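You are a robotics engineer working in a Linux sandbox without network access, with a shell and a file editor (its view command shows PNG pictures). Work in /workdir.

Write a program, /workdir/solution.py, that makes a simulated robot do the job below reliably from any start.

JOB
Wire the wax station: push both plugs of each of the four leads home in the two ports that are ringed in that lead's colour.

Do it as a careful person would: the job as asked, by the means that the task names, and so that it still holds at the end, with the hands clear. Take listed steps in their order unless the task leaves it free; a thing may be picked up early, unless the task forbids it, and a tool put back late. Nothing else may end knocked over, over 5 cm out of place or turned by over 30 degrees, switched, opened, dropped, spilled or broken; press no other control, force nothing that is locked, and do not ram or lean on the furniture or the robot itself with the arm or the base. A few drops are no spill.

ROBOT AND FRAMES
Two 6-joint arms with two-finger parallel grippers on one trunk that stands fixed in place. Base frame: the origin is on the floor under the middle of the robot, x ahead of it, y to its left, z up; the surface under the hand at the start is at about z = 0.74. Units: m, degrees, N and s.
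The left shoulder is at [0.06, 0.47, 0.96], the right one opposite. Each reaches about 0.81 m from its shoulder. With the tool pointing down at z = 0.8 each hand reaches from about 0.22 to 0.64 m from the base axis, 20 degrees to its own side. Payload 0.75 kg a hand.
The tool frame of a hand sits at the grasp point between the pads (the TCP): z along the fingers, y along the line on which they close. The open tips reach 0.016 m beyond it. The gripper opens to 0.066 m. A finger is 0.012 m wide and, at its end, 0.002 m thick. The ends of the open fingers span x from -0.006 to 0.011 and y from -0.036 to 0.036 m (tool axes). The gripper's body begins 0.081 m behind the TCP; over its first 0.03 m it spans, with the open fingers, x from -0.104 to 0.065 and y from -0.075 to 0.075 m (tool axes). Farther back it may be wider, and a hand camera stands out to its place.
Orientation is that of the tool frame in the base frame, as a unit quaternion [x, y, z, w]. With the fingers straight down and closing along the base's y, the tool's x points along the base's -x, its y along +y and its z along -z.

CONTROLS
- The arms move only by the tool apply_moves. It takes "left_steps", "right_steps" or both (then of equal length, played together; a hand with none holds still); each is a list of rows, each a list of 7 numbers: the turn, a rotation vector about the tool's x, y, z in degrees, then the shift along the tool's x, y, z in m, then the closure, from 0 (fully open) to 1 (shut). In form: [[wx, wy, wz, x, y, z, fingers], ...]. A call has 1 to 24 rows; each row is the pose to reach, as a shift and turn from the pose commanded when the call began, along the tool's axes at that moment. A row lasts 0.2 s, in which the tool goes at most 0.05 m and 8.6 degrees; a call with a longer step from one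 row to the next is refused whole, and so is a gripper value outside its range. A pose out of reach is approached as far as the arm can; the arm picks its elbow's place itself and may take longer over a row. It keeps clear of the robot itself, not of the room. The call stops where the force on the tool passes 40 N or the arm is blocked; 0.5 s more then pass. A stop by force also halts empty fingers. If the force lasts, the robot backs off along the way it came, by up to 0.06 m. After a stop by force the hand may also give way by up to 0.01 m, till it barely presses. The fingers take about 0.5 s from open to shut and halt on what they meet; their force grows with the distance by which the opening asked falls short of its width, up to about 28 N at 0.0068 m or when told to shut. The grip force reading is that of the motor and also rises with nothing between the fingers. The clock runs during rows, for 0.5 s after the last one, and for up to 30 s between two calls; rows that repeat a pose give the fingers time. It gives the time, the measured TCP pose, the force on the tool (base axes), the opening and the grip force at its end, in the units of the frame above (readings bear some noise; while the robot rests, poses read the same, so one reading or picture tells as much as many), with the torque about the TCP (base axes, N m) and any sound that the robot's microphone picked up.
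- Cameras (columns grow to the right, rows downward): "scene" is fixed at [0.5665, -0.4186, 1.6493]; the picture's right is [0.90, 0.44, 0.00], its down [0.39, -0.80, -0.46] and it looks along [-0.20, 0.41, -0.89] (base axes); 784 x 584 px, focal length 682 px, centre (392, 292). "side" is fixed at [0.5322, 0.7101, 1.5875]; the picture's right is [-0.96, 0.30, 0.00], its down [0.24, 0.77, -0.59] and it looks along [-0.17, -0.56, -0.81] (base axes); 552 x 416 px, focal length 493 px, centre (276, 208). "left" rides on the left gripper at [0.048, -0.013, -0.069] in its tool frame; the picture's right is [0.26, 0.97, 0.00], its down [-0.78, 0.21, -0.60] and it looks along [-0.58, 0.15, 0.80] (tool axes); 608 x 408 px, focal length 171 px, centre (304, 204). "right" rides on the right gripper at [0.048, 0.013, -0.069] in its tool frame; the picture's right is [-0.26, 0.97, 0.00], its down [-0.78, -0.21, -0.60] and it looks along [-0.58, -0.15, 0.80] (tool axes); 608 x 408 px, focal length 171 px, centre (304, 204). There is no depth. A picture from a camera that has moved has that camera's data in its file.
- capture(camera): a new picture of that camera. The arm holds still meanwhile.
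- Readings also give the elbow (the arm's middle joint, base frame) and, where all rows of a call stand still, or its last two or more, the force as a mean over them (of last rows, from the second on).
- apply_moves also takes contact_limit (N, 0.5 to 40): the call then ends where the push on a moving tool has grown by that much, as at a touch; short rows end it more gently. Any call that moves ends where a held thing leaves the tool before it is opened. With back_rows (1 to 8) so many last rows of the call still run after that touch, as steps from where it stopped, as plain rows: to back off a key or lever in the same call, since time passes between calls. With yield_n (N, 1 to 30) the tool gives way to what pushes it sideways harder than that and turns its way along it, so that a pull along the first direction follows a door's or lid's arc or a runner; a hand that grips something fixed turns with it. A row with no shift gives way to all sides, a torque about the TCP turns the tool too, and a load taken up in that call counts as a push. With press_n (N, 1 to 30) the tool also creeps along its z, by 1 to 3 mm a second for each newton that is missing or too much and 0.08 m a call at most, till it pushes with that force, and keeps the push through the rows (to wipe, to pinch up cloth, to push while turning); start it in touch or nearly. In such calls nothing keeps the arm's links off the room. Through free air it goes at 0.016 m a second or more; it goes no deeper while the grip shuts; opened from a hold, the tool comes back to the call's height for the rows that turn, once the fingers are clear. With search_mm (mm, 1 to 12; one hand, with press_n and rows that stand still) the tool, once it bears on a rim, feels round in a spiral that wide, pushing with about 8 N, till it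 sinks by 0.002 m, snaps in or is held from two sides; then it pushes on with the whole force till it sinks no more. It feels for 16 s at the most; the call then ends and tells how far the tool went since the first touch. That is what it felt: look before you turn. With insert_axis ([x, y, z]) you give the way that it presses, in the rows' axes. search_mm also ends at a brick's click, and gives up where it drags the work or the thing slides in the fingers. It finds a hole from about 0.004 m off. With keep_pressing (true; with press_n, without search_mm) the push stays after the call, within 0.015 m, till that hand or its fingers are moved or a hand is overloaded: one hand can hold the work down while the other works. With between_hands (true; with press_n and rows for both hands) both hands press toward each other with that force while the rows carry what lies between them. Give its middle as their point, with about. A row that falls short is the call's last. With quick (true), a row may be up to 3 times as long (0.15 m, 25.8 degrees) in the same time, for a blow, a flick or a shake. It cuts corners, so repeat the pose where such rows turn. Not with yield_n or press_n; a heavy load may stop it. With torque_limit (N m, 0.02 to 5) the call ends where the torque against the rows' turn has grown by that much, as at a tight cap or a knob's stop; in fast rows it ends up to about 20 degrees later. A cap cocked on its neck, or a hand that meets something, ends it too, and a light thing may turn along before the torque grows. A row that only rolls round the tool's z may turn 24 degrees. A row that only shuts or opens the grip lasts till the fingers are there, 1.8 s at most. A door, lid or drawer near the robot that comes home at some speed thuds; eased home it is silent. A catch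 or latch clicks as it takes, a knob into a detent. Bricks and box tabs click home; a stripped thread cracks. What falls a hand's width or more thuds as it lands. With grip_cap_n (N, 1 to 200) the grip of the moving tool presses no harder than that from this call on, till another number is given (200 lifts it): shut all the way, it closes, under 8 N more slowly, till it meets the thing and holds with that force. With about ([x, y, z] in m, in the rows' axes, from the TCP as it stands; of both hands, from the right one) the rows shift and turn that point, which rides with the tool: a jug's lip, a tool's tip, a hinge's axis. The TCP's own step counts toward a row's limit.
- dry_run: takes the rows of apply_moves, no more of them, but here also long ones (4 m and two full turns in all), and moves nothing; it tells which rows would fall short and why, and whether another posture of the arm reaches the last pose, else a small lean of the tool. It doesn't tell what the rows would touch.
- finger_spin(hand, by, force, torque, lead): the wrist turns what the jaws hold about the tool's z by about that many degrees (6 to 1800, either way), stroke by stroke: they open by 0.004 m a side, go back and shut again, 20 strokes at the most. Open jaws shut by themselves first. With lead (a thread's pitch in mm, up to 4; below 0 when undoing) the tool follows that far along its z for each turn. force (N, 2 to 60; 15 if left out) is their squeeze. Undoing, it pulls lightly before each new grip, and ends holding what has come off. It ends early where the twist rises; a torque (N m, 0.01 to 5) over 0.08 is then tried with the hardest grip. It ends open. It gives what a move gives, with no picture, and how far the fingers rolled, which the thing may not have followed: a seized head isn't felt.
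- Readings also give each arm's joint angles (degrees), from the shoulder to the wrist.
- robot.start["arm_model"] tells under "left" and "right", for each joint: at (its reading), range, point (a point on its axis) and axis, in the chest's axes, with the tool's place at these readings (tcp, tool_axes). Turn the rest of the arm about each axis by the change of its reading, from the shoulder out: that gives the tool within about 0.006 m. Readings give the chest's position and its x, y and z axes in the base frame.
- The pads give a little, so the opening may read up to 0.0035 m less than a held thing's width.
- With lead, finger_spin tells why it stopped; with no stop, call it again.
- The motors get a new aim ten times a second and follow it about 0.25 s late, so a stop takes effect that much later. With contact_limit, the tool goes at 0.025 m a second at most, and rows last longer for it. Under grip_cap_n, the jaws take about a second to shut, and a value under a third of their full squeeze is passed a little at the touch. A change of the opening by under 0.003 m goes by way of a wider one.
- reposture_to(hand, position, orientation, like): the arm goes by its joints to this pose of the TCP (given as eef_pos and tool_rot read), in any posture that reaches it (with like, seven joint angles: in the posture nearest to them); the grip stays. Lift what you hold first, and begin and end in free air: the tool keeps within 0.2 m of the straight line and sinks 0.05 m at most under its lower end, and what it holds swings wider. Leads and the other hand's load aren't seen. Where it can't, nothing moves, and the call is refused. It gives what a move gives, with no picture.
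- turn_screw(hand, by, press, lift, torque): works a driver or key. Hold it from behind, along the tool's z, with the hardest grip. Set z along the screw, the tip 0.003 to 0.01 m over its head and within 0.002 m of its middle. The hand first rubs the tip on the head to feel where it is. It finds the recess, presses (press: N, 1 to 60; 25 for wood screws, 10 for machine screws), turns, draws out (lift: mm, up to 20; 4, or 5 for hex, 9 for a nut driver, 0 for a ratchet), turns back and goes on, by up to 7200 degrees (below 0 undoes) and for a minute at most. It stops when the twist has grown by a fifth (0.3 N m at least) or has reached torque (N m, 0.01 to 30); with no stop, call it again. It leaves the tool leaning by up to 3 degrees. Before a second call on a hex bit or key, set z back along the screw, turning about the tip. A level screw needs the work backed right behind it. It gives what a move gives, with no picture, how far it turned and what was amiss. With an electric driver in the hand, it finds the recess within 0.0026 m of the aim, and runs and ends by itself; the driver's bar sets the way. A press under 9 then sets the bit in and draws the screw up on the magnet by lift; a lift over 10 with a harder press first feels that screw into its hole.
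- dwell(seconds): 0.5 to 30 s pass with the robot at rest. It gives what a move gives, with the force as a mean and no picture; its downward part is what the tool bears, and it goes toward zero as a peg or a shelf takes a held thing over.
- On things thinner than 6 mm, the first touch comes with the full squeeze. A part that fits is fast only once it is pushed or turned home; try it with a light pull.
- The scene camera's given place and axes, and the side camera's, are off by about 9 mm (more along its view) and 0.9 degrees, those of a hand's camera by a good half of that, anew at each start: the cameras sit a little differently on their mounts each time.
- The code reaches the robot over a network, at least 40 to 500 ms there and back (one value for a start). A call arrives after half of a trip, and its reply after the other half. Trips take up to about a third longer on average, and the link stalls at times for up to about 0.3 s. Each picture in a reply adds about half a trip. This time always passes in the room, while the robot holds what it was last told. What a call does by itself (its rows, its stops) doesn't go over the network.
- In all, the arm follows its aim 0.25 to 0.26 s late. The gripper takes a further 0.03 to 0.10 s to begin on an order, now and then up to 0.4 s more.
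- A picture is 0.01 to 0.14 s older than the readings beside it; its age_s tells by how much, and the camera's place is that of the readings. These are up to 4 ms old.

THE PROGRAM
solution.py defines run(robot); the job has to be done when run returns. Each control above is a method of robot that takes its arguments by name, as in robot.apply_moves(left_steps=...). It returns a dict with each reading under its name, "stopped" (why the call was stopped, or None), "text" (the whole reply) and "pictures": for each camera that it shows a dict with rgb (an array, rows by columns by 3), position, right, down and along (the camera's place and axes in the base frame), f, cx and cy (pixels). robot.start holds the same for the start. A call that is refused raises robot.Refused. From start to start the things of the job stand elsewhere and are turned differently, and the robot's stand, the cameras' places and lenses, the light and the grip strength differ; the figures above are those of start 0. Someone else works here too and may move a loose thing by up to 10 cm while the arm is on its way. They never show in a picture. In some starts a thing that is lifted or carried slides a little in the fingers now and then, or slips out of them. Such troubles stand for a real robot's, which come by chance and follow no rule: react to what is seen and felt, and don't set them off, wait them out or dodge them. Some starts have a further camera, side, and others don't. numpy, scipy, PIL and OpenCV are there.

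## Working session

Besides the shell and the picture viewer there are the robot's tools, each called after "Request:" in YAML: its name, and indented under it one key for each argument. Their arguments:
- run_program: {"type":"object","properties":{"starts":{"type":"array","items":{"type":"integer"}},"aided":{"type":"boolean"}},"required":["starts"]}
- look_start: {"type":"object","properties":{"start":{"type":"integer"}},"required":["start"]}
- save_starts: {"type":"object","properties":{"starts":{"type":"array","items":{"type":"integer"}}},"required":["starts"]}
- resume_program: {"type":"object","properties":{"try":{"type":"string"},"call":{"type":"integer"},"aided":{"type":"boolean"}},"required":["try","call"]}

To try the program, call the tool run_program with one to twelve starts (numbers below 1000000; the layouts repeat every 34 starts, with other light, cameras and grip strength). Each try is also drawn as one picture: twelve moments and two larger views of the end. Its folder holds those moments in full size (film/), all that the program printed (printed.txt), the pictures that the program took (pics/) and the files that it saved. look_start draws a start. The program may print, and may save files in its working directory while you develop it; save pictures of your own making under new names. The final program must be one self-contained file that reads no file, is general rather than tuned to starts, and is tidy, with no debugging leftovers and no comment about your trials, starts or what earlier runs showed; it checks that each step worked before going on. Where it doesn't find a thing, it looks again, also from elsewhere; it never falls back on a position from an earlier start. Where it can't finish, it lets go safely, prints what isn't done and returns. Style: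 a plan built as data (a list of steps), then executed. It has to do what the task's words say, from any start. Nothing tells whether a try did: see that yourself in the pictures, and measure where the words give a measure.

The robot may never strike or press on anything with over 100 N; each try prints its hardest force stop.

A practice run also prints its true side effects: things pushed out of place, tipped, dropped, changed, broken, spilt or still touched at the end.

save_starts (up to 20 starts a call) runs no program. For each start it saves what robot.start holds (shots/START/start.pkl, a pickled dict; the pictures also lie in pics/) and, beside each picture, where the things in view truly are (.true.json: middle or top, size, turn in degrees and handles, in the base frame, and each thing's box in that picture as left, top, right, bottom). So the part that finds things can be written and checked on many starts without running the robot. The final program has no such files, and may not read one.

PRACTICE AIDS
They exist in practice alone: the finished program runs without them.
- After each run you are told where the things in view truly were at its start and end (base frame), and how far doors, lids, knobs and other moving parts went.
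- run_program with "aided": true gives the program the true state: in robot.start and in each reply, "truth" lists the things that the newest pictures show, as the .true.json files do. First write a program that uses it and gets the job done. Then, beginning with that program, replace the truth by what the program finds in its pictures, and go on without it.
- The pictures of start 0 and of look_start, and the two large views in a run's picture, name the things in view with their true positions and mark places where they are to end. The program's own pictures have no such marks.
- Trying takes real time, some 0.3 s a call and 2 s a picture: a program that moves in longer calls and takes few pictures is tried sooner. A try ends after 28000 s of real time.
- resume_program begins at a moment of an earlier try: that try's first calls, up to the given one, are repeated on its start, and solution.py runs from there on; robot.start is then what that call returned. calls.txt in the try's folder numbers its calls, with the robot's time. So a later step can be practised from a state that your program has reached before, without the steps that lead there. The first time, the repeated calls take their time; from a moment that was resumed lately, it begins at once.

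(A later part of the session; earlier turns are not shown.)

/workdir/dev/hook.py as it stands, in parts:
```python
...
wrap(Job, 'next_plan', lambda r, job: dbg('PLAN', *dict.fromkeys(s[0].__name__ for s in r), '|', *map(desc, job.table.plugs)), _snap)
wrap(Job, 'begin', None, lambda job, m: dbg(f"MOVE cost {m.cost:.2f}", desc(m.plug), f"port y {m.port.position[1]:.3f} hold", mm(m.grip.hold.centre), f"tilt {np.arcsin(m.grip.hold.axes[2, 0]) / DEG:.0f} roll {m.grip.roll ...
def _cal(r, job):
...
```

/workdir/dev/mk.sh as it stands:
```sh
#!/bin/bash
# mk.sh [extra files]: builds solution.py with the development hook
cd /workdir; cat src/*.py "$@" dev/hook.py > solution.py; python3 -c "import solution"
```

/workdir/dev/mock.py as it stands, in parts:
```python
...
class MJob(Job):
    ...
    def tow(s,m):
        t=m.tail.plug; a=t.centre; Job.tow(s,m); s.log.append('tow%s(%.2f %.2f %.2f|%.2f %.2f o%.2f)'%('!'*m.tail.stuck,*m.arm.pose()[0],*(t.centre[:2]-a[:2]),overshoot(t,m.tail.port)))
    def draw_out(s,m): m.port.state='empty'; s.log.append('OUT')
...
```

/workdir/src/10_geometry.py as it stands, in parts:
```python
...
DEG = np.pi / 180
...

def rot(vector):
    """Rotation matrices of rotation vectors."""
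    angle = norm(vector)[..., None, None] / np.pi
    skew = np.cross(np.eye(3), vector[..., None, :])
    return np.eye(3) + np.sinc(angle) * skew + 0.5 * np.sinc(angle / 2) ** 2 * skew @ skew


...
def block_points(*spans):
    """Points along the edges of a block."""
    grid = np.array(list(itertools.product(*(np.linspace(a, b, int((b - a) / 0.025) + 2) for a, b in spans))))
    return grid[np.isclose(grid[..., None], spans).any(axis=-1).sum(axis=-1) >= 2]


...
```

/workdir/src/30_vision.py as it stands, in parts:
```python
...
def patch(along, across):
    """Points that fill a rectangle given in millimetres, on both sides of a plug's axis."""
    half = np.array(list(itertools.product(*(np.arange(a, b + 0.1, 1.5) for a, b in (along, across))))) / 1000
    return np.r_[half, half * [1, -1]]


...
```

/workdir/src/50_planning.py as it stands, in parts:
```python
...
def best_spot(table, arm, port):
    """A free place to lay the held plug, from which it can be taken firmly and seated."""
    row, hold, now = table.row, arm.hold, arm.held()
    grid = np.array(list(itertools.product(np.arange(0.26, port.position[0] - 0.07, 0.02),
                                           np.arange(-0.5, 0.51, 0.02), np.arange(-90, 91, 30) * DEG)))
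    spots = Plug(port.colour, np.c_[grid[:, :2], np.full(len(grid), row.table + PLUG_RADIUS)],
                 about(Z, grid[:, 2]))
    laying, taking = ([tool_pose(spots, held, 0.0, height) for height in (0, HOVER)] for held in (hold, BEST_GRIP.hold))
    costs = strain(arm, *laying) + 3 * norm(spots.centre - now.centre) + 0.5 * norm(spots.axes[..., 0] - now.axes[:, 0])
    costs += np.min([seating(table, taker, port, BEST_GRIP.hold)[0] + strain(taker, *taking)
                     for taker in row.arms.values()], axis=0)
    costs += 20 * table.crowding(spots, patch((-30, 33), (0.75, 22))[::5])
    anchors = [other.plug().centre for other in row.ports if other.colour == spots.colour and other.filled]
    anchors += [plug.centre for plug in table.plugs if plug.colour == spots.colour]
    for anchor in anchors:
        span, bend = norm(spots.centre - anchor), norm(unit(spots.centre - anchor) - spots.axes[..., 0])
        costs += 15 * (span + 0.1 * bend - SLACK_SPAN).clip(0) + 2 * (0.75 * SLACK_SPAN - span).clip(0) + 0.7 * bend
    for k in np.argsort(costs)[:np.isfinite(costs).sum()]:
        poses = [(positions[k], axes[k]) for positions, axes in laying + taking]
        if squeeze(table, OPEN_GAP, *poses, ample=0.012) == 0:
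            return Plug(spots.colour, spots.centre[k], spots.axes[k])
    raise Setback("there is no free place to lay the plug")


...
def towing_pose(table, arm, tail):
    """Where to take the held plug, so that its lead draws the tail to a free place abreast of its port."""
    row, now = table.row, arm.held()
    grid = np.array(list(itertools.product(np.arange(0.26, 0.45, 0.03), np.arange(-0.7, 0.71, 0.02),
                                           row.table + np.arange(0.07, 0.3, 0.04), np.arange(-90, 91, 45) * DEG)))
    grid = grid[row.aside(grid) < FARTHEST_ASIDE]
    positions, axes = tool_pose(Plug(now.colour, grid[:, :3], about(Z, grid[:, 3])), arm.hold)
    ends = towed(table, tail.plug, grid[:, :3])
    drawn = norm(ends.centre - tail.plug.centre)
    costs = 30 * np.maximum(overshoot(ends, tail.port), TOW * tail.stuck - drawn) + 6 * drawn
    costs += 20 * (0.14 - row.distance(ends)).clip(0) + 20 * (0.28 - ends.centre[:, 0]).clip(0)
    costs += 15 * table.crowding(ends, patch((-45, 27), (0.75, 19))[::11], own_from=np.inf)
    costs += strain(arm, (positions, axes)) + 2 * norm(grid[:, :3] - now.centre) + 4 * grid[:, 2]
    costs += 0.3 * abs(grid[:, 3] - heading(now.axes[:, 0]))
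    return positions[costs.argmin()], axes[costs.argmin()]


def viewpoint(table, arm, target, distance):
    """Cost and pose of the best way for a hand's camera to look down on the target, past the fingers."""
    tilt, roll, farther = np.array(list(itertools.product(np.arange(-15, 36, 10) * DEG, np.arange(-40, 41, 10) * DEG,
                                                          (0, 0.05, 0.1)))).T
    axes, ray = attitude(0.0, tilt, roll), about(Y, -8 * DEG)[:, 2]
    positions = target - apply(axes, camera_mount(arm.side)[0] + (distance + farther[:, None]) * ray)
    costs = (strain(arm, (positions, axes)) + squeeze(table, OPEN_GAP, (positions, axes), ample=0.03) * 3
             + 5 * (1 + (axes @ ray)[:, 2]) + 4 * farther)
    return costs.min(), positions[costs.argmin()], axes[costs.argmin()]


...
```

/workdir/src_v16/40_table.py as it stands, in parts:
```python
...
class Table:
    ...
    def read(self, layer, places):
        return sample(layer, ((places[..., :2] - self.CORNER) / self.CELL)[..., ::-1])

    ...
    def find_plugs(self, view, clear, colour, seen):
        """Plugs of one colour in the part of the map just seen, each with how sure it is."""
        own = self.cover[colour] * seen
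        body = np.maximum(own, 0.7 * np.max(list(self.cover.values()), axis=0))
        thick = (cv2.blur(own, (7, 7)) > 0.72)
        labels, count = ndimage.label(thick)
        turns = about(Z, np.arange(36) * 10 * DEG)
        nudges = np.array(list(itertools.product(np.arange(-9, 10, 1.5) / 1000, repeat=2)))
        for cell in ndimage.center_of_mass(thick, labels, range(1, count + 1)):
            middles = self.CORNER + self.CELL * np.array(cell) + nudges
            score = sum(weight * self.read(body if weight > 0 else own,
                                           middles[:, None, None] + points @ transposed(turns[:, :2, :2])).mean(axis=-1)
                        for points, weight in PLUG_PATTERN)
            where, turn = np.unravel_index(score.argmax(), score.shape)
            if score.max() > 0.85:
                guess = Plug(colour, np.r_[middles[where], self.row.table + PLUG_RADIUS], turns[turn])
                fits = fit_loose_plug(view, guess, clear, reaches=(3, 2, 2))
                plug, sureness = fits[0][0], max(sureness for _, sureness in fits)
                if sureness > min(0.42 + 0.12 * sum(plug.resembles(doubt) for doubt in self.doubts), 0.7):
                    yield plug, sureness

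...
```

```bash
cd /workdir && sed -i "s/'!'\*m.tail.stuck/'!'*int(m.tail.stuck)/" dev/mock.py && sed -i "s/'!' \* m.tail.stuck/'!' * int(m.tail.stuck)/" dev/hook.py && dev/mk.sh && (python3 dev/mock.py 0 1 2 3 4 5 6 7 8 9 10 11 & python3 dev/mock.py 12 13 14 15 16 17 18 19 20 21 22 & python3 dev/mock.py 23 24 25 26 27 28 29 30 31 32 33; wait) 2>&1 | cut -c1-400 | sed 's/calls [0-9]* //'
```

```text
12 home 8 left 0 fx 0.51 t 483 cpu 18.3 clear 0.0085 arms 0.22 yL/0 tow!(0.26 -0.15 0.86|-0.06 -0.16 o0.00) yL/10 bR/0 tow(0.26 -0.49 0.82|-0.05 -0.19 o0.00) bR8/10 rL/15 tow(0.29 0.57 0.82|-0.00 0.17 o0.00) rL-8/0 gR-15/-10 tow(0.44 -0.43 0.82|0.05 -0.16 o0.00) gR/25
13 home 8 left 0 fx 0.51 t 489 cpu 19.0 clear 0.0085 arms 0.16 gL/-20 tow!(0.26 0.33 0.82|-0.06 0.14 o0.00) yL-15/5 tow!(0.26 0.51 0.90|-0.07 0.20 o0.00) gR8/-15 yL-8/0 bR/-5 tow(0.29 -0.55 0.82|-0.02 -0.14 o0.00) bR8/0 rL/10 tow(0.38 0.51 0.82|0.02 0.21 o0.00) rL/-10
14 home 8 left 0 fx 0.51 t 493 cpu 14.9 clear 0.0085 arms 0.21 yL/15 tow(0.32 0.61 0.94|-0.03 0.34 o0.00) yL/0 bR/0 tow(0.26 -0.45 0.82|-0.04 -0.23 o0.00) bR/20 gR/-5 tow(0.32 -0.41 0.82|0.02 -0.24 o0.00) gL/0 rL/15 tow(0.38 0.61 0.82|0.02 0.16 o0.00) rL/0
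15 home 8 left 0 fx 0.51 t 494 cpu 24.4 clear 0.0085 arms 0.17 yL-15/10 tow!(0.26 0.55 0.86|-0.06 0.16 o0.00) bR8/0 tow!(0.26 -0.51 0.82|-0.09 -0.35 o0.00) yL/0 bR8/5 gR/-10 tow(0.26 -0.45 0.82|-0.02 -0.06 o0.00) gR/20 rL/15 tow(0.32 0.55 0.82|0.01 0.27 o0.00) rL/0
16 home 8 left 0 fx 0.52 t 492 cpu 18.3 clear 0.0085 arms 0.11 yL8/0 tow!(0.26 -0.13 0.82|-0.05 -0.13 o0.00) yL/15 bR/0 tow!(0.26 -0.45 0.82|-0.06 -0.21 o0.00) bR/20 gR-8/-5 tow(0.26 -0.39 0.82|-0.06 -0.23 o0.00) gL-8/0 rL8/15 tow(0.26 0.61 0.82|-0.02 0.23 o0.00) rL-8/0
17 home 8 left 0 fx 0.51 t 493 cpu 20.7 clear 0.0085 arms 0.20 bR/0 tow!(0.26 -0.49 0.82|-0.07 -0.23 o0.00) yL/0 tow!(0.26 -0.13 0.86|-0.05 -0.14 o0.00) yL/10 bR/10 rL/15 tow(0.38 0.57 0.82|0.02 0.31 o0.00) rL/0 gR-15/-10 tow(0.32 -0.45 0.82|-0.01 -0.25 o0.00) gR/25
18 home 8 left 0 fx 0.51 t 483 cpu 16.5 clear 0.0085 arms 0.10 bR/0 tow(0.41 -0.51 0.82|0.05 -0.19 o0.00) bR/5 yL/10 tow(0.26 0.55 0.90|-0.04 0.20 o0.01) yL-8/0 rL8/15 tow(0.29 0.55 0.82|-0.01 0.20 o0.00) rL-8/0 gR/-10 tow(0.32 -0.47 0.82|0.01 -0.15 o0.00) gR/20
19 home 8 left 0 fx 0.51 t 484 cpu 19.9 clear 0.0085 arms 0.16 gR/-10 gR/20 yL/10 tow(0.26 0.55 0.90|-0.05 0.27 o0.01) yL-8/0 rL/15 tow(0.26 0.53 0.82|-0.02 0.07 o0.00) rL-8/0 bR-8/0 tow(0.41 -0.51 0.86|0.04 -0.31 o0.00) bR/5
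20 home 8 left 0 fx 0.51 t 489 cpu 19.0 clear 0.0085 arms 0.19 bR15/0 tow!(0.26 -0.46 0.82|-0.07 -0.26 o0.00) bR/20 yL/15 tow(0.26 0.59 0.94|-0.07 0.26 o0.00) yL-8/0 rL/0 tow!(0.26 -0.15 0.94|-0.05 -0.13 o0.00) rL/15 gR-8/-5 tow(0.32 -0.41 0.82|-0.01 -0.24 o0.00) gL/0
21 home 8 left 0 fx 0.51 t 493 cpu 16.8 clear 0.0085 arms 0.25 yL/15 tow!(0.26 0.63 0.90|-0.09 0.26 o0.00) yL-8/0 bR/0 tow!(0.26 -0.43 0.82|-0.05 -0.18 o0.00) bR/25 gR/-5 tow(0.35 -0.39 0.82|0.02 -0.19 o0.00) gL/0 rL/-30 tow(0.32 0.63 0.82|-0.00 0.12 o0.00) rL/0
22 home 8 left 0 fx 0.52 t 492 cpu 20.0 clear 0.0085 arms 0.24 rL/-25 tow!(0.26 0.65 0.82|-0.06 0.14 o0.00) gL15/0 tow!(0.26 0.31 0.82|-0.06 0.15 o0.00) rL/0 gR8/0 bR/5 tow(0.32 -0.42 0.82|-0.04 -0.29 o0.00) bR/30 yL/20 tow(0.41 0.65 0.94|0.02 0.24 o0.00) yL/5
23 home 8 left 0 fx 0.53 t 494 cpu 16.9 clear 0.0085 arms 0.27 rL/-20 tow!(0.26 0.69 0.82|-0.08 0.22 o0.00) yL15/10 tow!(0.26 -0.01 0.82|-0.06 -0.16 o0.00) rL/5 yL/20 bR/15 tow(0.26 -0.35 0.82|-0.05 -0.17 o0.00) bL/0 gR/0 tow(0.32 -0.31 0.82|-0.00 -0.21 o0.00) gL/0
24 home 8 left 0 fx 0.51 t 482 cpu 16.2 clear 0.0085 arms 0.15 bR15/0 tow!(0.26 -0.51 0.82|-0.06 -0.23 o0.00) bR8/5 yL/10 tow(0.44 0.55 0.90|0.08 0.24 o0.01) yL/0 rL/15 tow(0.26 0.55 0.82|-0.02 0.08 o0.00) rL-8/0 gR/-10 tow(0.38 -0.45 0.82|0.02 -0.11 o0.00) gR/20
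25 home 8 left 0 fx 0.51 t 484 cpu 19.1 clear 0.0085 arms 0.20 yL/5 tow(0.26 0.53 0.90|-0.04 0.10 o0.00) rL/15 tow(0.26 0.53 0.82|-0.08 0.28 o0.00) yL-8/0 rL-8/0 bR/0 tow(0.44 -0.53 0.82|0.04 -0.26 o0.00) bR/0 gR/-10 tow(0.41 -0.47 0.82|0.02 -0.10 o0.00) gR/20
26 home 8 left 0 fx 0.51 t 484 cpu 18.1 clear 0.0085 arms 0.20 yL/5 tow(0.26 0.51 0.94|-0.06 0.21 o0.00) yL-8/0 bR15/0 tow(0.35 -0.55 0.82|-0.01 -0.27 o0.00) bR/0 rL/10 tow(0.26 0.51 0.82|-0.06 0.24 o0.00) rL-8/-5 gR-15/-15 tow(0.35 -0.49 0.82|0.02 -0.15 o0.00) gR/15
27 home 8 left 0 fx 0.51 t 486 cpu 16.2 clear 0.0085 arms 0.11 yL/5 tow(0.26 0.51 0.94|-0.08 0.25 o0.00) yL-8/0 bR/0 tow(0.26 -0.53 0.82|-0.03 -0.25 o0.00) bR8/0 rL/10 tow(0.41 0.53 0.82|0.04 0.19 o0.00) rL/0 gR-8/-10 tow(0.29 -0.49 0.82|0.00 -0.19 o0.00) gR8/20
28 home 8 left 0 fx 0.51 t 478 cpu 16.3 clear 0.0085 arms 0.14 yL-15/10 tow!(0.26 0.54 0.94|-0.08 0.22 o0.00) yL-8/0 rL/15 tow(0.26 0.55 0.82|-0.05 0.16 o0.00) rL-8/0 bR/0 tow(0.38 -0.51 0.82|0.01 -0.21 o0.00) bR/10 gR/-10 tow(0.35 -0.45 0.82|0.02 -0.15 o0.00) gR/20
29 home 8 left 0 fx 0.52 t 478 cpu 18.5 clear 0.0078 arms 0.20 yL-8/10 tow!(0.26 0.57 0.90|-0.07 0.17 o0.00) yL-8/0 rL/15 tow(0.26 0.55 0.82|-0.05 0.17 o0.00) rL-8/0 bR/0 tow(0.44 -0.49 0.82|0.03 -0.21 o0.01) bR/10 gR-8/-10 tow(0.41 -0.43 0.82|0.03 -0.11 o0.00) gR/25
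30 home 8 left 0 fx 0.51 t 508 cpu 26.1 clear 0.0062 arms 0.27 yL/10 tow!(0.26 0.56 0.90|-0.06 0.14 o0.00) yL-8/0 rL*-24/ tow(0.26 0.54 0.82|-0.07 0.25 o0.00) [0.38 0.48]90 bR/0 tow(0.44 -0.51 0.86|0.03 -0.22 o0.00) bR/5 rL/15 rL-8/0 gR-8/-10 tow(0.32 -0.47 0.82|0.01 -0.14 o0.00) gR/20
31 home 8 left 0 fx 0.51 t 487 cpu 23.7 clear 0.0085 arms 0.19 bR/-5 tow!(0.26 -0.59 0.82|-0.06 -0.14 o0.00) yR/25 tow!(0.26 -0.37 0.82|-0.05 -0.14 o0.00) bR/0 yL-8/0 rL/5 tow(0.38 0.47 0.82|0.01 0.10 o0.00) rL/-20 gR-8/-15 tow(0.35 -0.55 0.82|0.04 -0.28 o0.00) gR/0
32 home 8 left 0 fx 0.52 t 550 cpu 22.9 clear 0.0085 arms 0.19 bR*/ tow!(0.26 -0.52 0.82|-0.05 -0.13 o0.00) [ 0.38 -0.46]-90 yR*/ tow!(0.26 -0.26 0.82|-0.05 -0.13 o0.00) [ 0.28 -0.1 ]-90 yL/10 tow(0.44 0.55 0.90|0.05 0.22 o0.00) yL/0 bR/0 bR8/5 rL/15 tow(0.29 0.55 0.82|0.00 0.14 o0.00) rL-8/0 gR-8/-10 tow(0.35 -0.47 0.82|0.04 -0.28 o0.00) gR/20
33 home 8 left 0 fx 0.51 t 481 cpu 14.9 clear 0.0085 arms 0.17 yL/0 tow(0.26 0.39 0.94|-0.05 0.16 o0.00) yL/-20 bR/-10 tow(0.26 -0.65 0.82|-0.05 -0.22 o0.00) bR8/0 gR/-20 tow(0.29 -0.61 0.82|-0.00 -0.11 o0.00) gR8/0 rL/0 tow(0.38 0.41 0.82|0.03 0.17 o0.00) rL/-30
0 home 8 left 0 fx 0.51 t 479 cpu 20.2 clear 0.0085 arms 0.19 bR/0 tow(0.29 -0.47 0.86|-0.03 -0.22 o0.00) bR/15 gR/-10 tow(0.35 -0.43 0.82|0.02 -0.22 o0.00) gR/25 rL/15 tow(0.32 0.59 0.82|-0.01 0.12 o0.00) rL/0 yL/10 tow(0.44 0.57 0.94|0.06 0.36 o0.00) yL/0
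1 home 8 left 0 fx 0.51 t 484 cpu 21.0 clear 0.0085 arms 0.20 bR15/0 tow!(0.26 -0.54 0.82|-0.08 -0.22 o0.00) bR8/0 yL/5 tow!(0.26 0.53 0.90|-0.05 0.16 o0.00) yL-8/0 gR/-10 tow(0.41 -0.47 0.82|0.04 -0.14 o0.00) gR/15 rL8/10 tow(0.29 0.53 0.82|-0.01 0.20 o0.00) rL-8/-5
2 home 8 left 0 fx 0.51 t 481 cpu 16.9 clear 0.0085 arms 0.14 rL/15 tow!(0.26 0.61 0.86|-0.05 0.14 o0.00) rL-8/0 yL/15 tow(0.26 0.61 0.90|-0.07 0.28 o0.00) yL-8/0 bR-8/0 tow(0.29 -0.45 0.86|-0.02 -0.23 o0.00) bR/20 gR-15/-5 tow(0.26 -0.41 0.82|-0.01 -0.13 o0.00) gL/0
3 home 8 left 0 fx 0.56 t 516 cpu 29.7 clear 0.0070 arms 0.27 rL/10 tow!(0.26 0.47 0.82|-0.07 0.15 o0.00) bR15/0 tow(0.32 -0.56 0.82|-0.03 -0.17 o0.00) rL/-20 yL*/ tow!(0.26 0.52 0.86|-0.09 0.21 o0.00) [0.38 0.48]90 bR/5 yL/5 yL-8/-5 gR/-15 tow(0.32 -0.51 0.82|-0.00 -0.18 o0.00) gR/20
4 home 8 left 0 fx 0.51 t 480 cpu 26.7 clear 0.0085 arms 0.20 rL/15 tow(0.26 0.55 0.82|-0.02 0.09 o0.00) rL-8/0 yL/10 tow(0.32 0.55 0.94|0.03 0.28 o0.00) yL/0 bR/0 tow(0.44 -0.51 0.82|0.04 -0.21 o0.00) bR/5 gR-15/-10 tow!(0.44 -0.44 0.82|0.05 -0.14 o0.00) gR/20
5 home 8 left 0 fx 0.51 t 499 cpu 18.4 clear 0.0085 arms 0.23 rL8/-25 tow(0.26 0.63 0.82|-0.05 0.13 o0.00) bR15/0 tow!(0.26 -0.39 0.82|-0.06 -0.21 o0.00) rL-8/0 bL-8/0 yL-8/20 tow(0.26 0.65 0.94|-0.07 0.26 o0.00) yL/5 gR/0 tow(0.26 -0.35 0.82|-0.03 -0.20 o0.00) gL/0
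6 home 8 left 0 fx 0.51 t 518 cpu 19.0 clear 0.0085 arms 0.16 yR*12/ tow!(0.26 -0.28 0.82|-0.05 -0.15 o0.00) [ 0.28 -0.1 ]-90 yL/10 tow(0.44 0.55 0.94|0.06 0.24 o0.00) yL/0 gR/-10 tow(0.26 -0.43 0.82|-0.04 -0.14 o0.00) gR/25 rL/15 tow(0.26 0.57 0.82|-0.03 0.12 o0.00) rL-8/0 bR/0 tow(0.26 -0.49 0.82|-0.04 -0.25 o0.01) bR8/10
7 home 8 left 0 fx 0.51 t 490 cpu 17.7 clear 0.0085 arms 0.21 bR/0 tow!(0.26 -0.49 0.82|-0.06 -0.19 o0.00) yL/10 tow!(0.26 0.57 0.90|-0.08 0.30 o0.00) bR/10 yL-8/0 rL/15 tow(0.32 0.57 0.82|0.01 0.12 o0.00) rL/0 gR/-10 tow(0.32 -0.45 0.82|0.02 -0.23 o0.00) gR/25
8 home 8 left 0 fx 0.55 t 514 cpu 27.8 clear 0.0076 arms 0.19 bR8/20 tow!(0.26 -0.33 0.82|-0.06 -0.13 o0.00) bL-15/0 yL*/ tow!(0.26 0.70 0.90|-0.08 0.19 o0.00) [0.42 0.5 ]90 rL/-20 tow(0.26 0.69 0.82|-0.06 0.18 o0.00) rL/5 yL/20 yL/10 gR/-10 tow(0.38 -0.32 0.82|-0.01 -0.25 o0.00) gL/0
9 home 8 left 0 fx 0.51 t 486 cpu 17.7 clear 0.0085 arms 0.10 yL/0 tow(0.38 0.47 0.94|0.02 0.28 o0.00) yL/-5 bR15/0 tow!(0.26 -0.60 0.82|-0.07 -0.26 o0.00) bR8/0 rL/5 tow(0.29 0.47 0.82|-0.02 0.17 o0.00) rL/-20 gR/-15 tow(0.41 -0.53 0.82|0.04 -0.18 o0.00) gR/0
10 home 8 left 0 fx 0.51 t 497 cpu 17.7 clear 0.0085 arms 0.19 rL/15 tow(0.26 0.57 0.82|-0.07 0.27 o0.00) rL-8/0 bR/0 tow(0.26 -0.47 0.82|-0.07 -0.26 o0.00) bR/15 yL/10 tow(0.32 0.59 0.94|-0.03 0.25 o0.00) yL/0 gR/-5 tow(0.35 -0.43 0.82|0.03 -0.26 o0.00) gR/25
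11 home 8 left 0 fx 0.51 t 481 cpu 17.0 clear 0.0085 arms 0.27 bR15/0 tow!(0.26 -0.50 0.82|-0.09 -0.36 o0.00) bR8/10 rL/15 tow(0.26 0.55 0.82|-0.06 0.27 o0.00) rL-8/0 yL/10 tow(0.26 0.57 0.90|-0.04 0.21 o0.01) yL-8/0 gR-8/-10 tow(0.26 -0.45 0.82|-0.01 -0.10 o0.00) gR/25
```

```bash
cd /workdir && python3 - <<'E'
def sub(f,a,b):
    s=open(f).read(); assert s.count(a)==1,(f,a,s.count(a)); open(f,'w').write(s.replace(a,b))
sub('src/50_planning.py','''    grid = np.array(list(itertools.product(np.arange(0.26, 0.45, 0.03), np.arange(-0.7, 0.71, 0.02),
                                           row.table + np.arange(0.07, 0.3, 0.04), np.arange(-90, 91, 45) * DEG)))
''','''    grid = lattice(np.arange(0.26, tail.port.position[0] - 0.1, 0.03), np.arange(-0.7, 0.71, 0.02),
                   row.table + np.arange(0.07, 0.3, 0.04), np.arange(-90, 91, 45) * DEG)
''')
sub('src/50_planning.py','''    grid = np.array(list(itertools.product(np.arange(0.26, port.position[0] - 0.07, 0.02),
                                           np.arange(-0.5, 0.51, 0.02), np.arange(-90, 91, 30) * DEG)))
''','''    grid = lattice(np.arange(0.26, port.position[0] - 0.07, 0.02), np.arange(-0.5, 0.51, 0.02),
                   np.arange(-90, 91, 30) * DEG)
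''')
sub('src/50_planning.py','''np.array(list(itertools.product(np.arange(-15, 36, 10) * DEG, np.arange(-40, 41, 10) * DEG,
                                                          (0, 0.05, 0.1)))).T''','''lattice(np.arange(-15, 36, 10) * DEG, np.arange(-40, 41, 10) * DEG, (0, 0.05, 0.1)).T''')
sub('src/10_geometry.py','''def rot(vector):''','''def lattice(*values):
    """All combinations of the values, one to a row."""
    return np.array(list(itertools.product(*values)))


def rot(vector):''')
sub('src/10_geometry.py','np.array(list(itertools.product(*(np.linspace(a, b, int((b - a) / 0.025) + 2) for a, b in spans))))','lattice(*(np.linspace(a, b, int((b - a) / 0.025) + 2) for a, b in spans))')
sub('src/30_vision.py','np.array(list(itertools.product(*(np.arange(a, b + 0.1, 1.5) for a, b in (along, across))))) / 1000','lattice(*(np.arange(a, b + 0.1, 1.5) for a, b in (along, across))) / 1000')
sub('src/40_table.py','np.array(list(itertools.product(np.arange(-9, 10, 1.5) / 1000, repeat=2)))','lattice(np.arange(-9, 10, 1.5), np.arange(-9, 10, 1.5)) / 1000')
E
dev/mk.sh && python3 dev/mock.py 6 24 | cut -c1-400
```

```text
6 home 8 left 0 fx 0.51 t 517 calls 177 cpu 16.5 clear 0.0085 arms 0.16 yR*12/ tow!(0.26 -0.28 0.82|-0.05 -0.15 o0.00) [ 0.28 -0.1 ]-90 yL/10 tow(0.32 0.57 0.94|0.01 0.25 o0.00) yL/0 gR/-10 tow(0.26 -0.43 0.82|-0.04 -0.14 o0.00) gR/25 rL/15 tow(0.26 0.57 0.82|-0.03 0.12 o0.00) rL-8/0 bR/0 tow(0.26 -0.49 0.82|-0.04 -0.25 o0.01) bR8/10
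24 home 8 left 0 fx 0.51 t 482 calls 162 cpu 16.6 clear 0.0085 arms 0.15 bR15/0 tow!(0.26 -0.51 0.82|-0.06 -0.23 o0.00) bR8/5 yL/10 tow(0.38 0.55 0.94|0.06 0.26 o0.00) yL/0 rL/15 tow(0.26 0.55 0.82|-0.02 0.08 o0.00) rL-8/0 gR/-10 tow(0.38 -0.45 0.82|0.02 -0.11 o0.00) gR/20
```

Request:
run_program:
  starts: [10,11,13,15,16,21,29,18,19,20,22,23]

```text
start 10: the program ran to its end; ended at 687 s after 345 calls; force stops 0; side effects: none; picture: runs/017_start10/film.png
truly, at the start (base frame, m): green lead middle [0.268, 0.056, 0.743]; green plug middle [0.251, 0.301, 0.746], turned -176.0 degrees; green plug middle [0.286, -0.189, 0.746], turned 5.0 degrees; red lead middle [0.397, 0.076, 0.744]; red plug middle [0.363, 0.32, 0.746], turned -175.0 degrees; red plug middle [0.461, -0.16, 0.746], turned 20.0 degrees; blue lead middle [0.41, 0.011, 0.742]; blue plug middle [0.448, 0.25, 0.746], turned 173.0 degrees; blue plug middle [0.362, -0.227, 0.746], turned -6.0 degrees; yellow lead middle [0.418, 0.163, 0.744]; yellow plug middle [0.376, 0.404, 0.746], turned 9.0 degrees; yellow plug middle [0.395, -0.079, 0.747], turned -180.0 degrees
truly, at the end (base frame, m): green lead middle [0.396, -0.143, 0.769]; green plug middle [0.495, 0.022, 0.786], turned 95.0 degrees; green plug middle [0.495, -0.3, 0.786], turned 86.0 degrees; red lead middle [0.386, 0.212, 0.76]; red plug middle [0.495, 0.35, 0.785], turned 90.0 degrees; red plug middle [0.495, 0.078, 0.785], turned 88.0 degrees; blue lead middle [0.37, -0.11, 0.761]; blue plug middle [0.495, -0.034, 0.786], turned 116.0 degrees; blue plug middle [0.495, -0.17, 0.785], turned 77.0 degrees; yellow lead middle [0.403, 0.258, 0.764]; yellow plug middle [0.498, 0.29, 0.785], turned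 105.0 degrees; yellow plug middle [0.498, 0.134, 0.785], turned 90.0 degrees
Red plug, left hand: seat it.
Blue plug, right hand: seat it.
Red plug, right hand: lay it.
Red plug, left hand: seat it.
Blue plug, right hand: seat it.
Yellow plug, left hand: seat it.
Yellow plug, left hand: seat it.
Step 'inspect' failed: a yellow plug is loose.
Yellow plug, left hand: seat it.
Green plug, right hand: seat it.
Step 'inspect' failed: a green plug is loose.
Green plug, right hand: seat it.
Green plug, right hand: seat it.
Done: all eight plugs are home.

start 11: the program ran to its end; ended at 702 s after 346 calls; force stops 0; side effects: none; picture: runs/017_start11/film.png
truly, at the start (base frame, m): green lead middle [0.3, -0.113, 0.743]; green plug middle [0.331, 0.131, 0.746], turned 173.0 degrees; green plug middle [0.272, -0.357, 0.746], turned -6.0 degrees; red lead middle [0.401, 0.061, 0.743]; red plug middle [0.347, 0.3, 0.747], turned 10.0 degrees; red plug middle [0.44, -0.182, 0.746], turned -171.0 degrees; blue lead middle [0.471, 0.09, 0.742]; blue plug middle [0.46, 0.336, 0.746], turned -180.0 degrees; blue plug middle [0.482, -0.155, 0.746], turned 4.0 degrees; yellow lead middle [0.373, 0.171, 0.743]; yellow plug middle [0.355, 0.418, 0.746], turned 6.0 degrees; yellow plug middle [0.389, -0.077, 0.746], turned -177.0 degrees
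truly, at the end (base frame, m): green lead middle [0.395, -0.144, 0.767]; green plug middle [0.496, 0.022, 0.785], turned -89.0 degrees; green plug middle [0.495, -0.3, 0.786], turned -64.0 degrees; red lead middle [0.386, 0.22, 0.764]; red plug middle [0.496, 0.35, 0.785], turned -82.0 degrees; red plug middle [0.496, 0.078, 0.785], turned 91.0 degrees; blue lead middle [0.376, -0.083, 0.76]; blue plug middle [0.496, -0.034, 0.785], turned -94.0 degrees; blue plug middle [0.495, -0.17, 0.786], turned -87.0 degrees; yellow lead middle [0.371, 0.207, 0.761]; yellow plug middle [0.498, 0.29, 0.785], turned 89.0 degrees; yellow plug middle [0.498, 0.134, 0.785], turned -90.0 degrees
Blue plug, left hand: seat it.
Blue plug, right hand: seat it.
Blue plug, right hand: seat it.
Yellow plug, left hand: seat it.
Yellow plug, left hand: seat it.
Green plug, right hand: seat it.
Green plug, right hand: seat it.
Red plug, left hand: lay it.
Red plug, left hand: seat it.
Red plug, left hand: seat it.
Done: all eight plugs are home.

start 13: the program ran to its end; ended at 559 s after 306 calls; force stops 0; side effects: none; picture: runs/017_start13/film.png
truly, at the start (base frame, m): green lead middle [0.419, -0.033, 0.746]; green plug middle [0.373, 0.2, 0.746], turned -4.0 degrees; green plug middle [0.501, -0.259, 0.746], turned -170.0 degrees; red lead middle [0.295, 0.071, 0.743]; red plug middle [0.291, 0.317, 0.746], turned -180.0 degrees; red plug middle [0.3, -0.174, 0.746], turned 2.0 degrees; blue lead middle [0.39, -0.181, 0.743]; blue plug middle [0.397, 0.064, 0.746], turned 177.0 degrees; blue plug middle [0.398, -0.425, 0.746], turned 5.0 degrees; yellow lead middle [0.466, 0.143, 0.743]; yellow plug middle [0.448, 0.39, 0.746], turned 5.0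 degrees; yellow plug middle [0.482, -0.105, 0.746], turned -177.0 degrees
truly, at the end (base frame, m): green lead middle [0.423, -0.206, 0.763]; green plug middle [0.496, -0.077, 0.785], turned 88.0 degrees; green plug middle [0.496, -0.399, 0.785], turned -91.0 degrees; red lead middle [0.386, 0.11, 0.761]; red plug middle [0.495, 0.25, 0.786], turned 102.0 degrees; red plug middle [0.496, -0.022, 0.785], turned -88.0 degrees; blue lead middle [0.372, -0.218, 0.763]; blue plug middle [0.495, -0.134, 0.786], turned -117.0 degrees; blue plug middle [0.496, -0.27, 0.785], turned -51.0 degrees; yellow lead middle [0.411, 0.049, 0.764]; yellow plug middle [0.498, 0.19, 0.785], turned -89.0 degrees; yellow plug middle [0.498, 0.034, 0.785], turned -90.0 degrees
Yellow plug, left hand: seat it.
Green plug, left hand: seat it.
Yellow plug, left hand: seat it.
Green plug, right hand: lay it.
Green plug, right hand: seat it.
Blue plug, right hand: seat it.
Blue plug, right hand: seat it.
Red plug, left hand: seat it.
Red plug, right hand: seat it.
Done: all eight plugs are home.

start 15: the program ran to its end; ended at 790 s after 366 calls; force stops 0; side effects: none; picture: runs/017_start15/film.png
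truly, at the start (base frame, m): green lead middle [0.385, -0.173, 0.743]; green plug middle [0.431, 0.069, 0.746], turned 169.0 degrees; green plug middle [0.34, -0.414, 0.746], turned -10.0 degrees; red lead middle [0.328, 0.047, 0.743]; red plug middle [0.366, 0.29, 0.746], turned 171.0 degrees; red plug middle [0.292, -0.196, 0.746], turned -8.0 degrees; blue lead middle [0.469, 0.06, 0.743]; blue plug middle [0.478, 0.3, 0.746], turned -176.0 degrees; blue plug middle [0.453, -0.181, 0.746], turned 3.0 degrees; yellow lead middle [0.458, 0.195, 0.743]; yellow plug middle [0.448, 0.443, 0.746], turned 1.0 degrees; yellow plug middle [0.493, -0.049, 0.747], turned -172.0 degrees
truly, at the end (base frame, m): green lead middle [0.398, -0.142, 0.76]; green plug middle [0.496, 0.022, 0.785], turned 85.0 degrees; green plug middle [0.495, -0.3, 0.785], turned 82.0 degrees; red lead middle [0.386, 0.208, 0.76]; red plug middle [0.496, 0.35, 0.785], turned 87.0 degrees; red plug middle [0.496, 0.078, 0.785], turned -66.0 degrees; blue lead middle [0.371, -0.113, 0.762]; blue plug middle [0.496, -0.034, 0.785], turned 88.0 degrees; blue plug middle [0.496, -0.17, 0.785], turned 90.0 degrees; yellow lead middle [0.438, 0.271, 0.769]; yellow plug middle [0.498, 0.29, 0.785], turned -90.0 degrees; yellow plug middle [0.498, 0.134, 0.785], turned -90.0 degrees
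Blue plug, right hand: seat it.
Blue plug, right hand: seat it.
Step 'hover' failed: the plug is not where it was.
Green plug, right hand: seat it.
Green plug, right hand: seat it.
Blue plug, right hand: seat it.
Red plug, left hand: seat it.
Red plug, left hand: seat it.
Yellow plug, right hand: lay it.
Yellow plug, left hand: seat it.
Yellow plug, left hand: seat it.
Done: all eight plugs are home.

start 16: the program ran to its end; ended at 640 s after 329 calls; force stops 0; side effects: none; picture: runs/017_start16/film.png
truly, at the start (base frame, m): green lead middle [0.378, 0.066, 0.743]; green plug middle [0.441, 0.304, 0.746], turned 165.0 degrees; green plug middle [0.317, -0.172, 0.746], turned -14.0 degrees; red lead middle [0.287, 0.15, 0.743]; red plug middle [0.263, 0.395, 0.746], turned -175.0 degrees; red plug middle [0.313, -0.094, 0.746], turned 6.0 degrees; blue lead middle [0.402, -0.011, 0.743]; blue plug middle [0.452, 0.227, 0.747], turned 175.0 degrees; blue plug middle [0.347, -0.249, 0.746], turned -13.0 degrees; yellow lead middle [0.465, 0.196, 0.743]; yellow plug middle [0.504, 0.44, 0.746], turned -11.0 degrees; yellow plug middle [0.421, -0.047, 0.746], turned 169.0 degrees
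truly, at the end (base frame, m): green lead middle [0.399, -0.142, 0.76]; green plug middle [0.496, 0.022, 0.785], turned 99.0 degrees; green plug middle [0.496, -0.3, 0.785], turned 65.0 degrees; red lead middle [0.385, 0.212, 0.762]; red plug middle [0.496, 0.35, 0.785], turned 91.0 degrees; red plug middle [0.496, 0.078, 0.785], turned 88.0 degrees; blue lead middle [0.371, -0.097, 0.766]; blue plug middle [0.496, -0.034, 0.786], turned 75.0 degrees; blue plug middle [0.496, -0.17, 0.785], turned 89.0 degrees; yellow lead middle [0.383, 0.175, 0.76]; yellow plug middle [0.498, 0.29, 0.785], turned -89.0 degrees; yellow plug middle [0.498, 0.134, 0.785], turned -89.0 degrees
Yellow plug, left hand: seat it.
Yellow plug, left hand: seat it.
Green plug, right hand: seat it.
Green plug, right hand: seat it.
Red plug, left hand: seat it.
Red plug, left hand: seat it.
Blue plug, right hand: seat it.
Step 'grasp' failed: the fingers did not close on the plug alone.
Blue plug, right hand: lay it.
Blue plug, right hand: seat it.
Blue plug, right hand: seat it.
Done: all eight plugs are home.

start 21: the program ran to its end; ended at 598 s after 289 calls; force stops 0; side effects: none; picture: runs/017_start21/film.png
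truly, at the start (base frame, m): green lead middle [0.352, 0.04, 0.743]; green plug middle [0.289, 0.275, 0.746], turned -161.0 degrees; green plug middle [0.415, -0.197, 0.746], turned 15.0 degrees; red lead middle [0.338, 0.275, 0.743]; red plug middle [0.328, 0.521, 0.746], turned 1.0 degrees; red plug middle [0.338, 0.03, 0.747], turned 176.0 degrees; blue lead middle [0.429, -0.036, 0.743]; blue plug middle [0.449, 0.207, 0.747], turned 164.0 degrees; blue plug middle [0.429, -0.282, 0.746], turned -1.0 degrees; yellow lead middle [0.439, 0.186, 0.743]; yellow plug middle [0.379, 0.427, 0.746], turned 14.0 degrees; yellow plug middle [0.494, -0.056, 0.746], turned -172.0 degrees
truly, at the end (base frame, m): green lead middle [0.399, -0.142, 0.778]; green plug middle [0.496, 0.022, 0.785], turned 90.0 degrees; green plug middle [0.496, -0.3, 0.785], turned 90.0 degrees; red lead middle [0.395, 0.2, 0.759]; red plug middle [0.495, 0.35, 0.786], turned -94.0 degrees; red plug middle [0.496, 0.078, 0.785], turned -89.0 degrees; blue lead middle [0.37, -0.101, 0.763]; blue plug middle [0.496, -0.034, 0.785], turned -89.0 degrees; blue plug middle [0.495, -0.17, 0.786], turned -89.0 degrees; yellow lead middle [0.37, 0.214, 0.763]; yellow plug middle [0.498, 0.29, 0.785], turned -91.0 degrees; yellow plug middle [0.498, 0.134, 0.785], turned -89.0 degrees
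Yellow plug, left hand: seat it.
Yellow plug, left hand: seat it.
Blue plug, right hand: seat it.
Blue plug, right hand: seat it.
Red plug, left hand: seat it.
Red plug, left hand: seat it.
Green plug, right hand: seat it.
Green plug, right hand: seat it.
Done: all eight plugs are home.

start 29: the program ran to its end; ended at 615 s after 304 calls; force stops 0; side effects: none; picture: runs/017_start29/film.png
truly, at the start (base frame, m): green lead middle [0.259, -0.101, 0.743]; green plug middle [0.256, 0.145, 0.746], turned -180.0 degrees; green plug middle [0.264, -0.346, 0.746], turned 2.0 degrees; red lead middle [0.363, 0.124, 0.743]; red plug middle [0.349, 0.365, 0.746], turned -178.0 degrees; red plug middle [0.456, -0.082, 0.746], turned 51.0 degrees; blue lead middle [0.368, -0.045, 0.743]; blue plug middle [0.334, 0.198, 0.747], turned 1.0 degrees; blue plug middle [0.389, -0.29, 0.746], turned -176.0 degrees; yellow lead middle [0.488, 0.235, 0.743]; yellow plug middle [0.471, 0.483, 0.746], turned 4.0 degrees; yellow plug middle [0.503, -0.012, 0.746], turned -177.0 degrees
truly, at the end (base frame, m): green lead middle [0.395, -0.143, 0.769]; green plug middle [0.496, 0.022, 0.785], turned 97.0 degrees; green plug middle [0.495, -0.3, 0.786], turned -33.0 degrees; red lead middle [0.388, 0.202, 0.759]; red plug middle [0.495, 0.35, 0.785], turned 91.0 degrees; red plug middle [0.496, 0.078, 0.785], turned -90.0 degrees; blue lead middle [0.374, -0.121, 0.76]; blue plug middle [0.496, -0.034, 0.785], turned -91.0 degrees; blue plug middle [0.496, -0.17, 0.785], turned 54.0 degrees; yellow lead middle [0.372, 0.206, 0.761]; yellow plug middle [0.498, 0.29, 0.785], turned 89.0 degrees; yellow plug middle [0.498, 0.134, 0.785], turned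 90.0 degrees
Yellow plug, left hand: seat it.
Yellow plug, left hand: seat it.
Red plug, left hand: seat it.
Red plug, left hand: lay it.
Red plug, left hand: seat it.
Blue plug, right hand: seat it.
Blue plug, right hand: seat it.
Green plug, right hand: seat it.
Green plug, right hand: seat it.
Done: all eight plugs are home.

start 18: the program ran to its end; ended at 583 s after 307 calls; force stops 0; side effects: none; picture: runs/017_start18/film.png
truly, at the start (base frame, m): green lead middle [0.289, -0.084, 0.743]; green plug middle [0.284, 0.161, 0.746], turned 2.0 degrees; green plug middle [0.288, -0.33, 0.746], turned 180.0 degrees; red lead middle [0.269, 0.11, 0.743]; red plug middle [0.246, 0.354, 0.746], turned -175.0 degrees; red plug middle [0.318, -0.129, 0.747], turned 9.0 degrees; blue lead middle [0.364, -0.026, 0.744]; blue plug middle [0.231, 0.148, 0.747], turned 44.0 degrees; blue plug middle [0.4, -0.263, 0.746], turned -177.0 degrees; yellow lead middle [0.371, 0.16, 0.743]; yellow plug middle [0.351, 0.407, 0.746], turned 6.0 degrees; yellow plug middle [0.392, -0.087, 0.747], turned -161.0 degrees
truly, at the end (base frame, m): green lead middle [0.395, -0.144, 0.767]; green plug middle [0.495, 0.021, 0.786], turned -155.0 degrees; red lead middle [0.386, 0.204, 0.767]; red plug middle [0.495, 0.35, 0.786], turned 119.0 degrees; red plug middle [0.495, 0.078, 0.786], turned -78.0 degrees; blue lead middle [0.374, -0.106, 0.758]; blue plug middle [0.496, -0.034, 0.785], turned 95.0 degrees; blue plug middle [0.495, -0.17, 0.785], turned -84.0 degrees; yellow lead middle [0.382, 0.236, 0.76]; yellow plug middle [0.498, 0.29, 0.785], turned 92.0 degrees; yellow plug middle [0.498, 0.134, 0.785], turned 90.0 degrees
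Blue plug, right hand: seat it.
Blue plug, right hand: seat it.
Yellow plug, left hand: seat it.
Yellow plug, left hand: seat it.
Red plug, left hand: seat it.
Red plug, left hand: seat it.
Green plug, right hand: seat it.
Green plug, right hand: seat it.
Done: all eight plugs are home.

start 19: the program ran to its end; ended at 610 s after 328 calls; force stops 0; side effects: none; picture: runs/017_start19/film.png
truly, at the start (base frame, m): green lead middle [0.329, -0.186, 0.744]; green plug middle [0.198, 0.004, 0.746], turned 57.0 degrees; green plug middle [0.393, -0.421, 0.746], turned -169.0 degrees; red lead middle [0.335, 0.23, 0.743]; red plug middle [0.275, 0.468, 0.746], turned -167.0 degrees; red plug middle [0.397, -0.008, 0.747], turned 1.0 degrees; blue lead middle [0.288, 0.018, 0.742]; blue plug middle [0.309, 0.263, 0.746], turned 167.0 degrees; blue plug middle [0.267, -0.227, 0.746], turned 1.0 degrees; yellow lead middle [0.376, 0.086, 0.743]; yellow plug middle [0.356, 0.333, 0.746], turned 5.0 degrees; yellow plug middle [0.392, -0.162, 0.746], turned -178.0 degrees
truly, at the end (base frame, m): green lead middle [0.349, -0.143, 0.76]; green plug middle [0.446, 0.022, 0.785], turned 86.0 degrees; green plug middle [0.446, -0.3, 0.785], turned 87.0 degrees; red lead middle [0.336, 0.215, 0.765]; red plug middle [0.446, 0.35, 0.785], turned 92.0 degrees; red plug middle [0.446, 0.078, 0.785], turned -91.0 degrees; blue lead middle [0.322, -0.116, 0.762]; blue plug middle [0.446, -0.034, 0.785], turned -90.0 degrees; blue plug middle [0.446, -0.17, 0.786], turned -80.0 degrees; yellow lead middle [0.324, 0.229, 0.763]; yellow plug middle [0.448, 0.29, 0.785], turned 89.0 degrees; yellow plug middle [0.448, 0.134, 0.785], turned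 90.0 degrees
Red plug, left hand: seat it.
Red plug, left hand: seat it.
Green plug, right hand: seat it.
Green plug, right hand: seat it.
Blue plug, right hand: seat it.
Blue plug, right hand: seat it.
Yellow plug, left hand: lay it.
Yellow plug, left hand: seat it.
Yellow plug, left hand: seat it.
Step 'inspect' failed: a red plug is loose.
Red plug, left hand: seat it.
Done: all eight plugs are home.

start 20: the program ran to its end; ended at 730 s after 312 calls; force stops 0; side effects: none; picture: runs/017_start20/film.png
truly, at the start (base frame, m): green lead middle [0.322, 0.061, 0.743]; green plug middle [0.349, 0.305, 0.746], turned 173.0 degrees; green plug middle [0.296, -0.184, 0.746], turned -6.0 degrees; red lead middle [0.383, 0.142, 0.743]; red plug middle [0.447, 0.379, 0.746], turned 171.0 degrees; red plug middle [0.317, -0.095, 0.746], turned -15.0 degrees; blue lead middle [0.464, 0.031, 0.743]; blue plug middle [0.456, 0.276, 0.746], turned -179.0 degrees; blue plug middle [0.473, -0.215, 0.746], turned 2.0 degrees; yellow lead middle [0.404, 0.167, 0.743]; yellow plug middle [0.35, 0.409, 0.746], turned 13.0 degrees; yellow plug middle [0.449, -0.077, 0.746], turned -171.0 degrees
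truly, at the end (base frame, m): green lead middle [0.398, -0.141, 0.764]; green plug middle [0.495, 0.022, 0.786], turned 103.0 degrees; green plug middle [0.495, -0.3, 0.786], turned 83.0 degrees; red lead middle [0.386, 0.211, 0.76]; red plug middle [0.496, 0.35, 0.785], turned 91.0 degrees; red plug middle [0.496, 0.078, 0.785], turned 91.0 degrees; blue lead middle [0.404, -0.058, 0.761]; blue plug middle [0.495, -0.034, 0.785], turned 69.0 degrees; blue plug middle [0.496, -0.17, 0.785], turned 90.0 degrees; yellow lead middle [0.372, 0.217, 0.766]; yellow plug middle [0.498, 0.29, 0.785], turned 89.0 degrees; yellow plug middle [0.498, 0.134, 0.785], turned 91.0 degrees
Blue plug, left hand: seat it.
Blue plug, right hand: lay it.
Step 'grasp' failed: the fingers did not close on the plug alone.
Blue plug, right hand: seat it.
Red plug, left hand: seat it.
Red plug, left hand: seat it.
Yellow plug, left hand: seat it.
Yellow plug, left hand: seat it.
Green plug, right hand: seat it.
Green plug, right hand: seat it.
Done: all eight plugs are home.

start 22: the program ran to its end; ended at 653 s after 291 calls; force stops 0; side effects: none; picture: runs/017_start22/film.png
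truly, at the start (base frame, m): green lead middle [0.454, -0.051, 0.744]; green plug middle [0.355, 0.163, 0.746], turned 39.0 degrees; green plug middle [0.51, -0.286, 0.746], turned -163.0 degrees; red lead middle [0.449, 0.305, 0.743]; red plug middle [0.405, 0.547, 0.746], turned -170.0 degrees; red plug middle [0.494, 0.063, 0.746], turned 11.0 degrees; blue lead middle [0.427, 0.113, 0.743]; blue plug middle [0.421, 0.358, 0.746], turned -179.0 degrees; blue plug middle [0.429, -0.133, 0.746], turned -1.0 degrees; yellow lead middle [0.407, 0.234, 0.744]; yellow plug middle [0.392, 0.481, 0.746], turned 0.0 degrees; yellow plug middle [0.365, -0.006, 0.746], turned 154.0 degrees
truly, at the end (base frame, m): green lead middle [0.45, -0.047, 0.758]; green plug middle [0.545, 0.122, 0.785], turned -93.0 degrees; green plug middle [0.545, -0.2, 0.785], turned 80.0 degrees; red lead middle [0.448, 0.289, 0.762]; red plug middle [0.545, 0.45, 0.785], turned -93.0 degrees; red plug middle [0.546, 0.178, 0.785], turned -91.0 degrees; blue lead middle [0.465, 0.067, 0.774]; blue plug middle [0.546, 0.066, 0.785], turned -91.0 degrees; blue plug middle [0.546, -0.069, 0.785], turned 94.0 degrees; yellow lead middle [0.442, 0.266, 0.765]; yellow plug middle [0.548, 0.39, 0.785], turned -91.0 degrees; yellow plug middle [0.548, 0.234, 0.785], turned 91.0 degrees
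Green plug, right hand: seat it.
Green plug, left hand: seat it.
Red plug, left hand: seat it.
Red plug, left hand: seat it.
Yellow plug, left hand: seat it.
Yellow plug, left hand: seat it.
Blue plug, left hand: seat it.
Blue plug, left hand: seat it.
Done: all eight plugs are home.

start 23: the program ran to its end; ended at 617 s after 327 calls; force stops 0; side effects: none; picture: runs/017_start23/film.png
truly, at the start (base frame, m): green lead middle [0.314, 0.138, 0.743]; green plug middle [0.336, 0.383, 0.746], turned 175.0 degrees; green plug middle [0.294, -0.107, 0.746], turned -4.0 degrees; red lead middle [0.449, 0.26, 0.742]; red plug middle [0.385, 0.497, 0.746], turned -168.0 degrees; red plug middle [0.514, 0.023, 0.746], turned 18.0 degrees; blue lead middle [0.407, 0.039, 0.742]; blue plug middle [0.438, 0.282, 0.746], turned 169.0 degrees; blue plug middle [0.376, -0.205, 0.746], turned -6.0 degrees; yellow lead middle [0.483, 0.351, 0.743]; yellow plug middle [0.491, 0.599, 0.746], turned -1.0 degrees; yellow plug middle [0.446, 0.107, 0.747], turned 172.0 degrees
truly, at the end (base frame, m): green lead middle [0.445, -0.043, 0.77]; green plug middle [0.546, 0.122, 0.785], turned -98.0 degrees; green plug middle [0.545, -0.2, 0.786], turned 63.0 degrees; red lead middle [0.434, 0.312, 0.764]; red plug middle [0.545, 0.45, 0.786], turned -93.0 degrees; red plug middle [0.546, 0.178, 0.785], turned -91.0 degrees; blue lead middle [0.422, -0.019, 0.761]; blue plug middle [0.546, 0.066, 0.785], turned -91.0 degrees; blue plug middle [0.546, -0.07, 0.785], turned -84.0 degrees; yellow lead middle [0.421, 0.32, 0.762]; yellow plug middle [0.548, 0.39, 0.785], turned 90.0 degrees; yellow plug middle [0.548, 0.234, 0.785], turned -90.0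 degrees
Red plug, left hand: seat it.
Red plug, left hand: lay it.
Red plug, left hand: seat it.
Yellow plug, left hand: seat it.
Yellow plug, left hand: lay it.
Yellow plug, left hand: seat it.
Blue plug, right hand: seat it.
Blue plug, left hand: seat it.
Green plug, right hand: seat it.
Green plug, left hand: seat it.
Done: all eight plugs are home.
```

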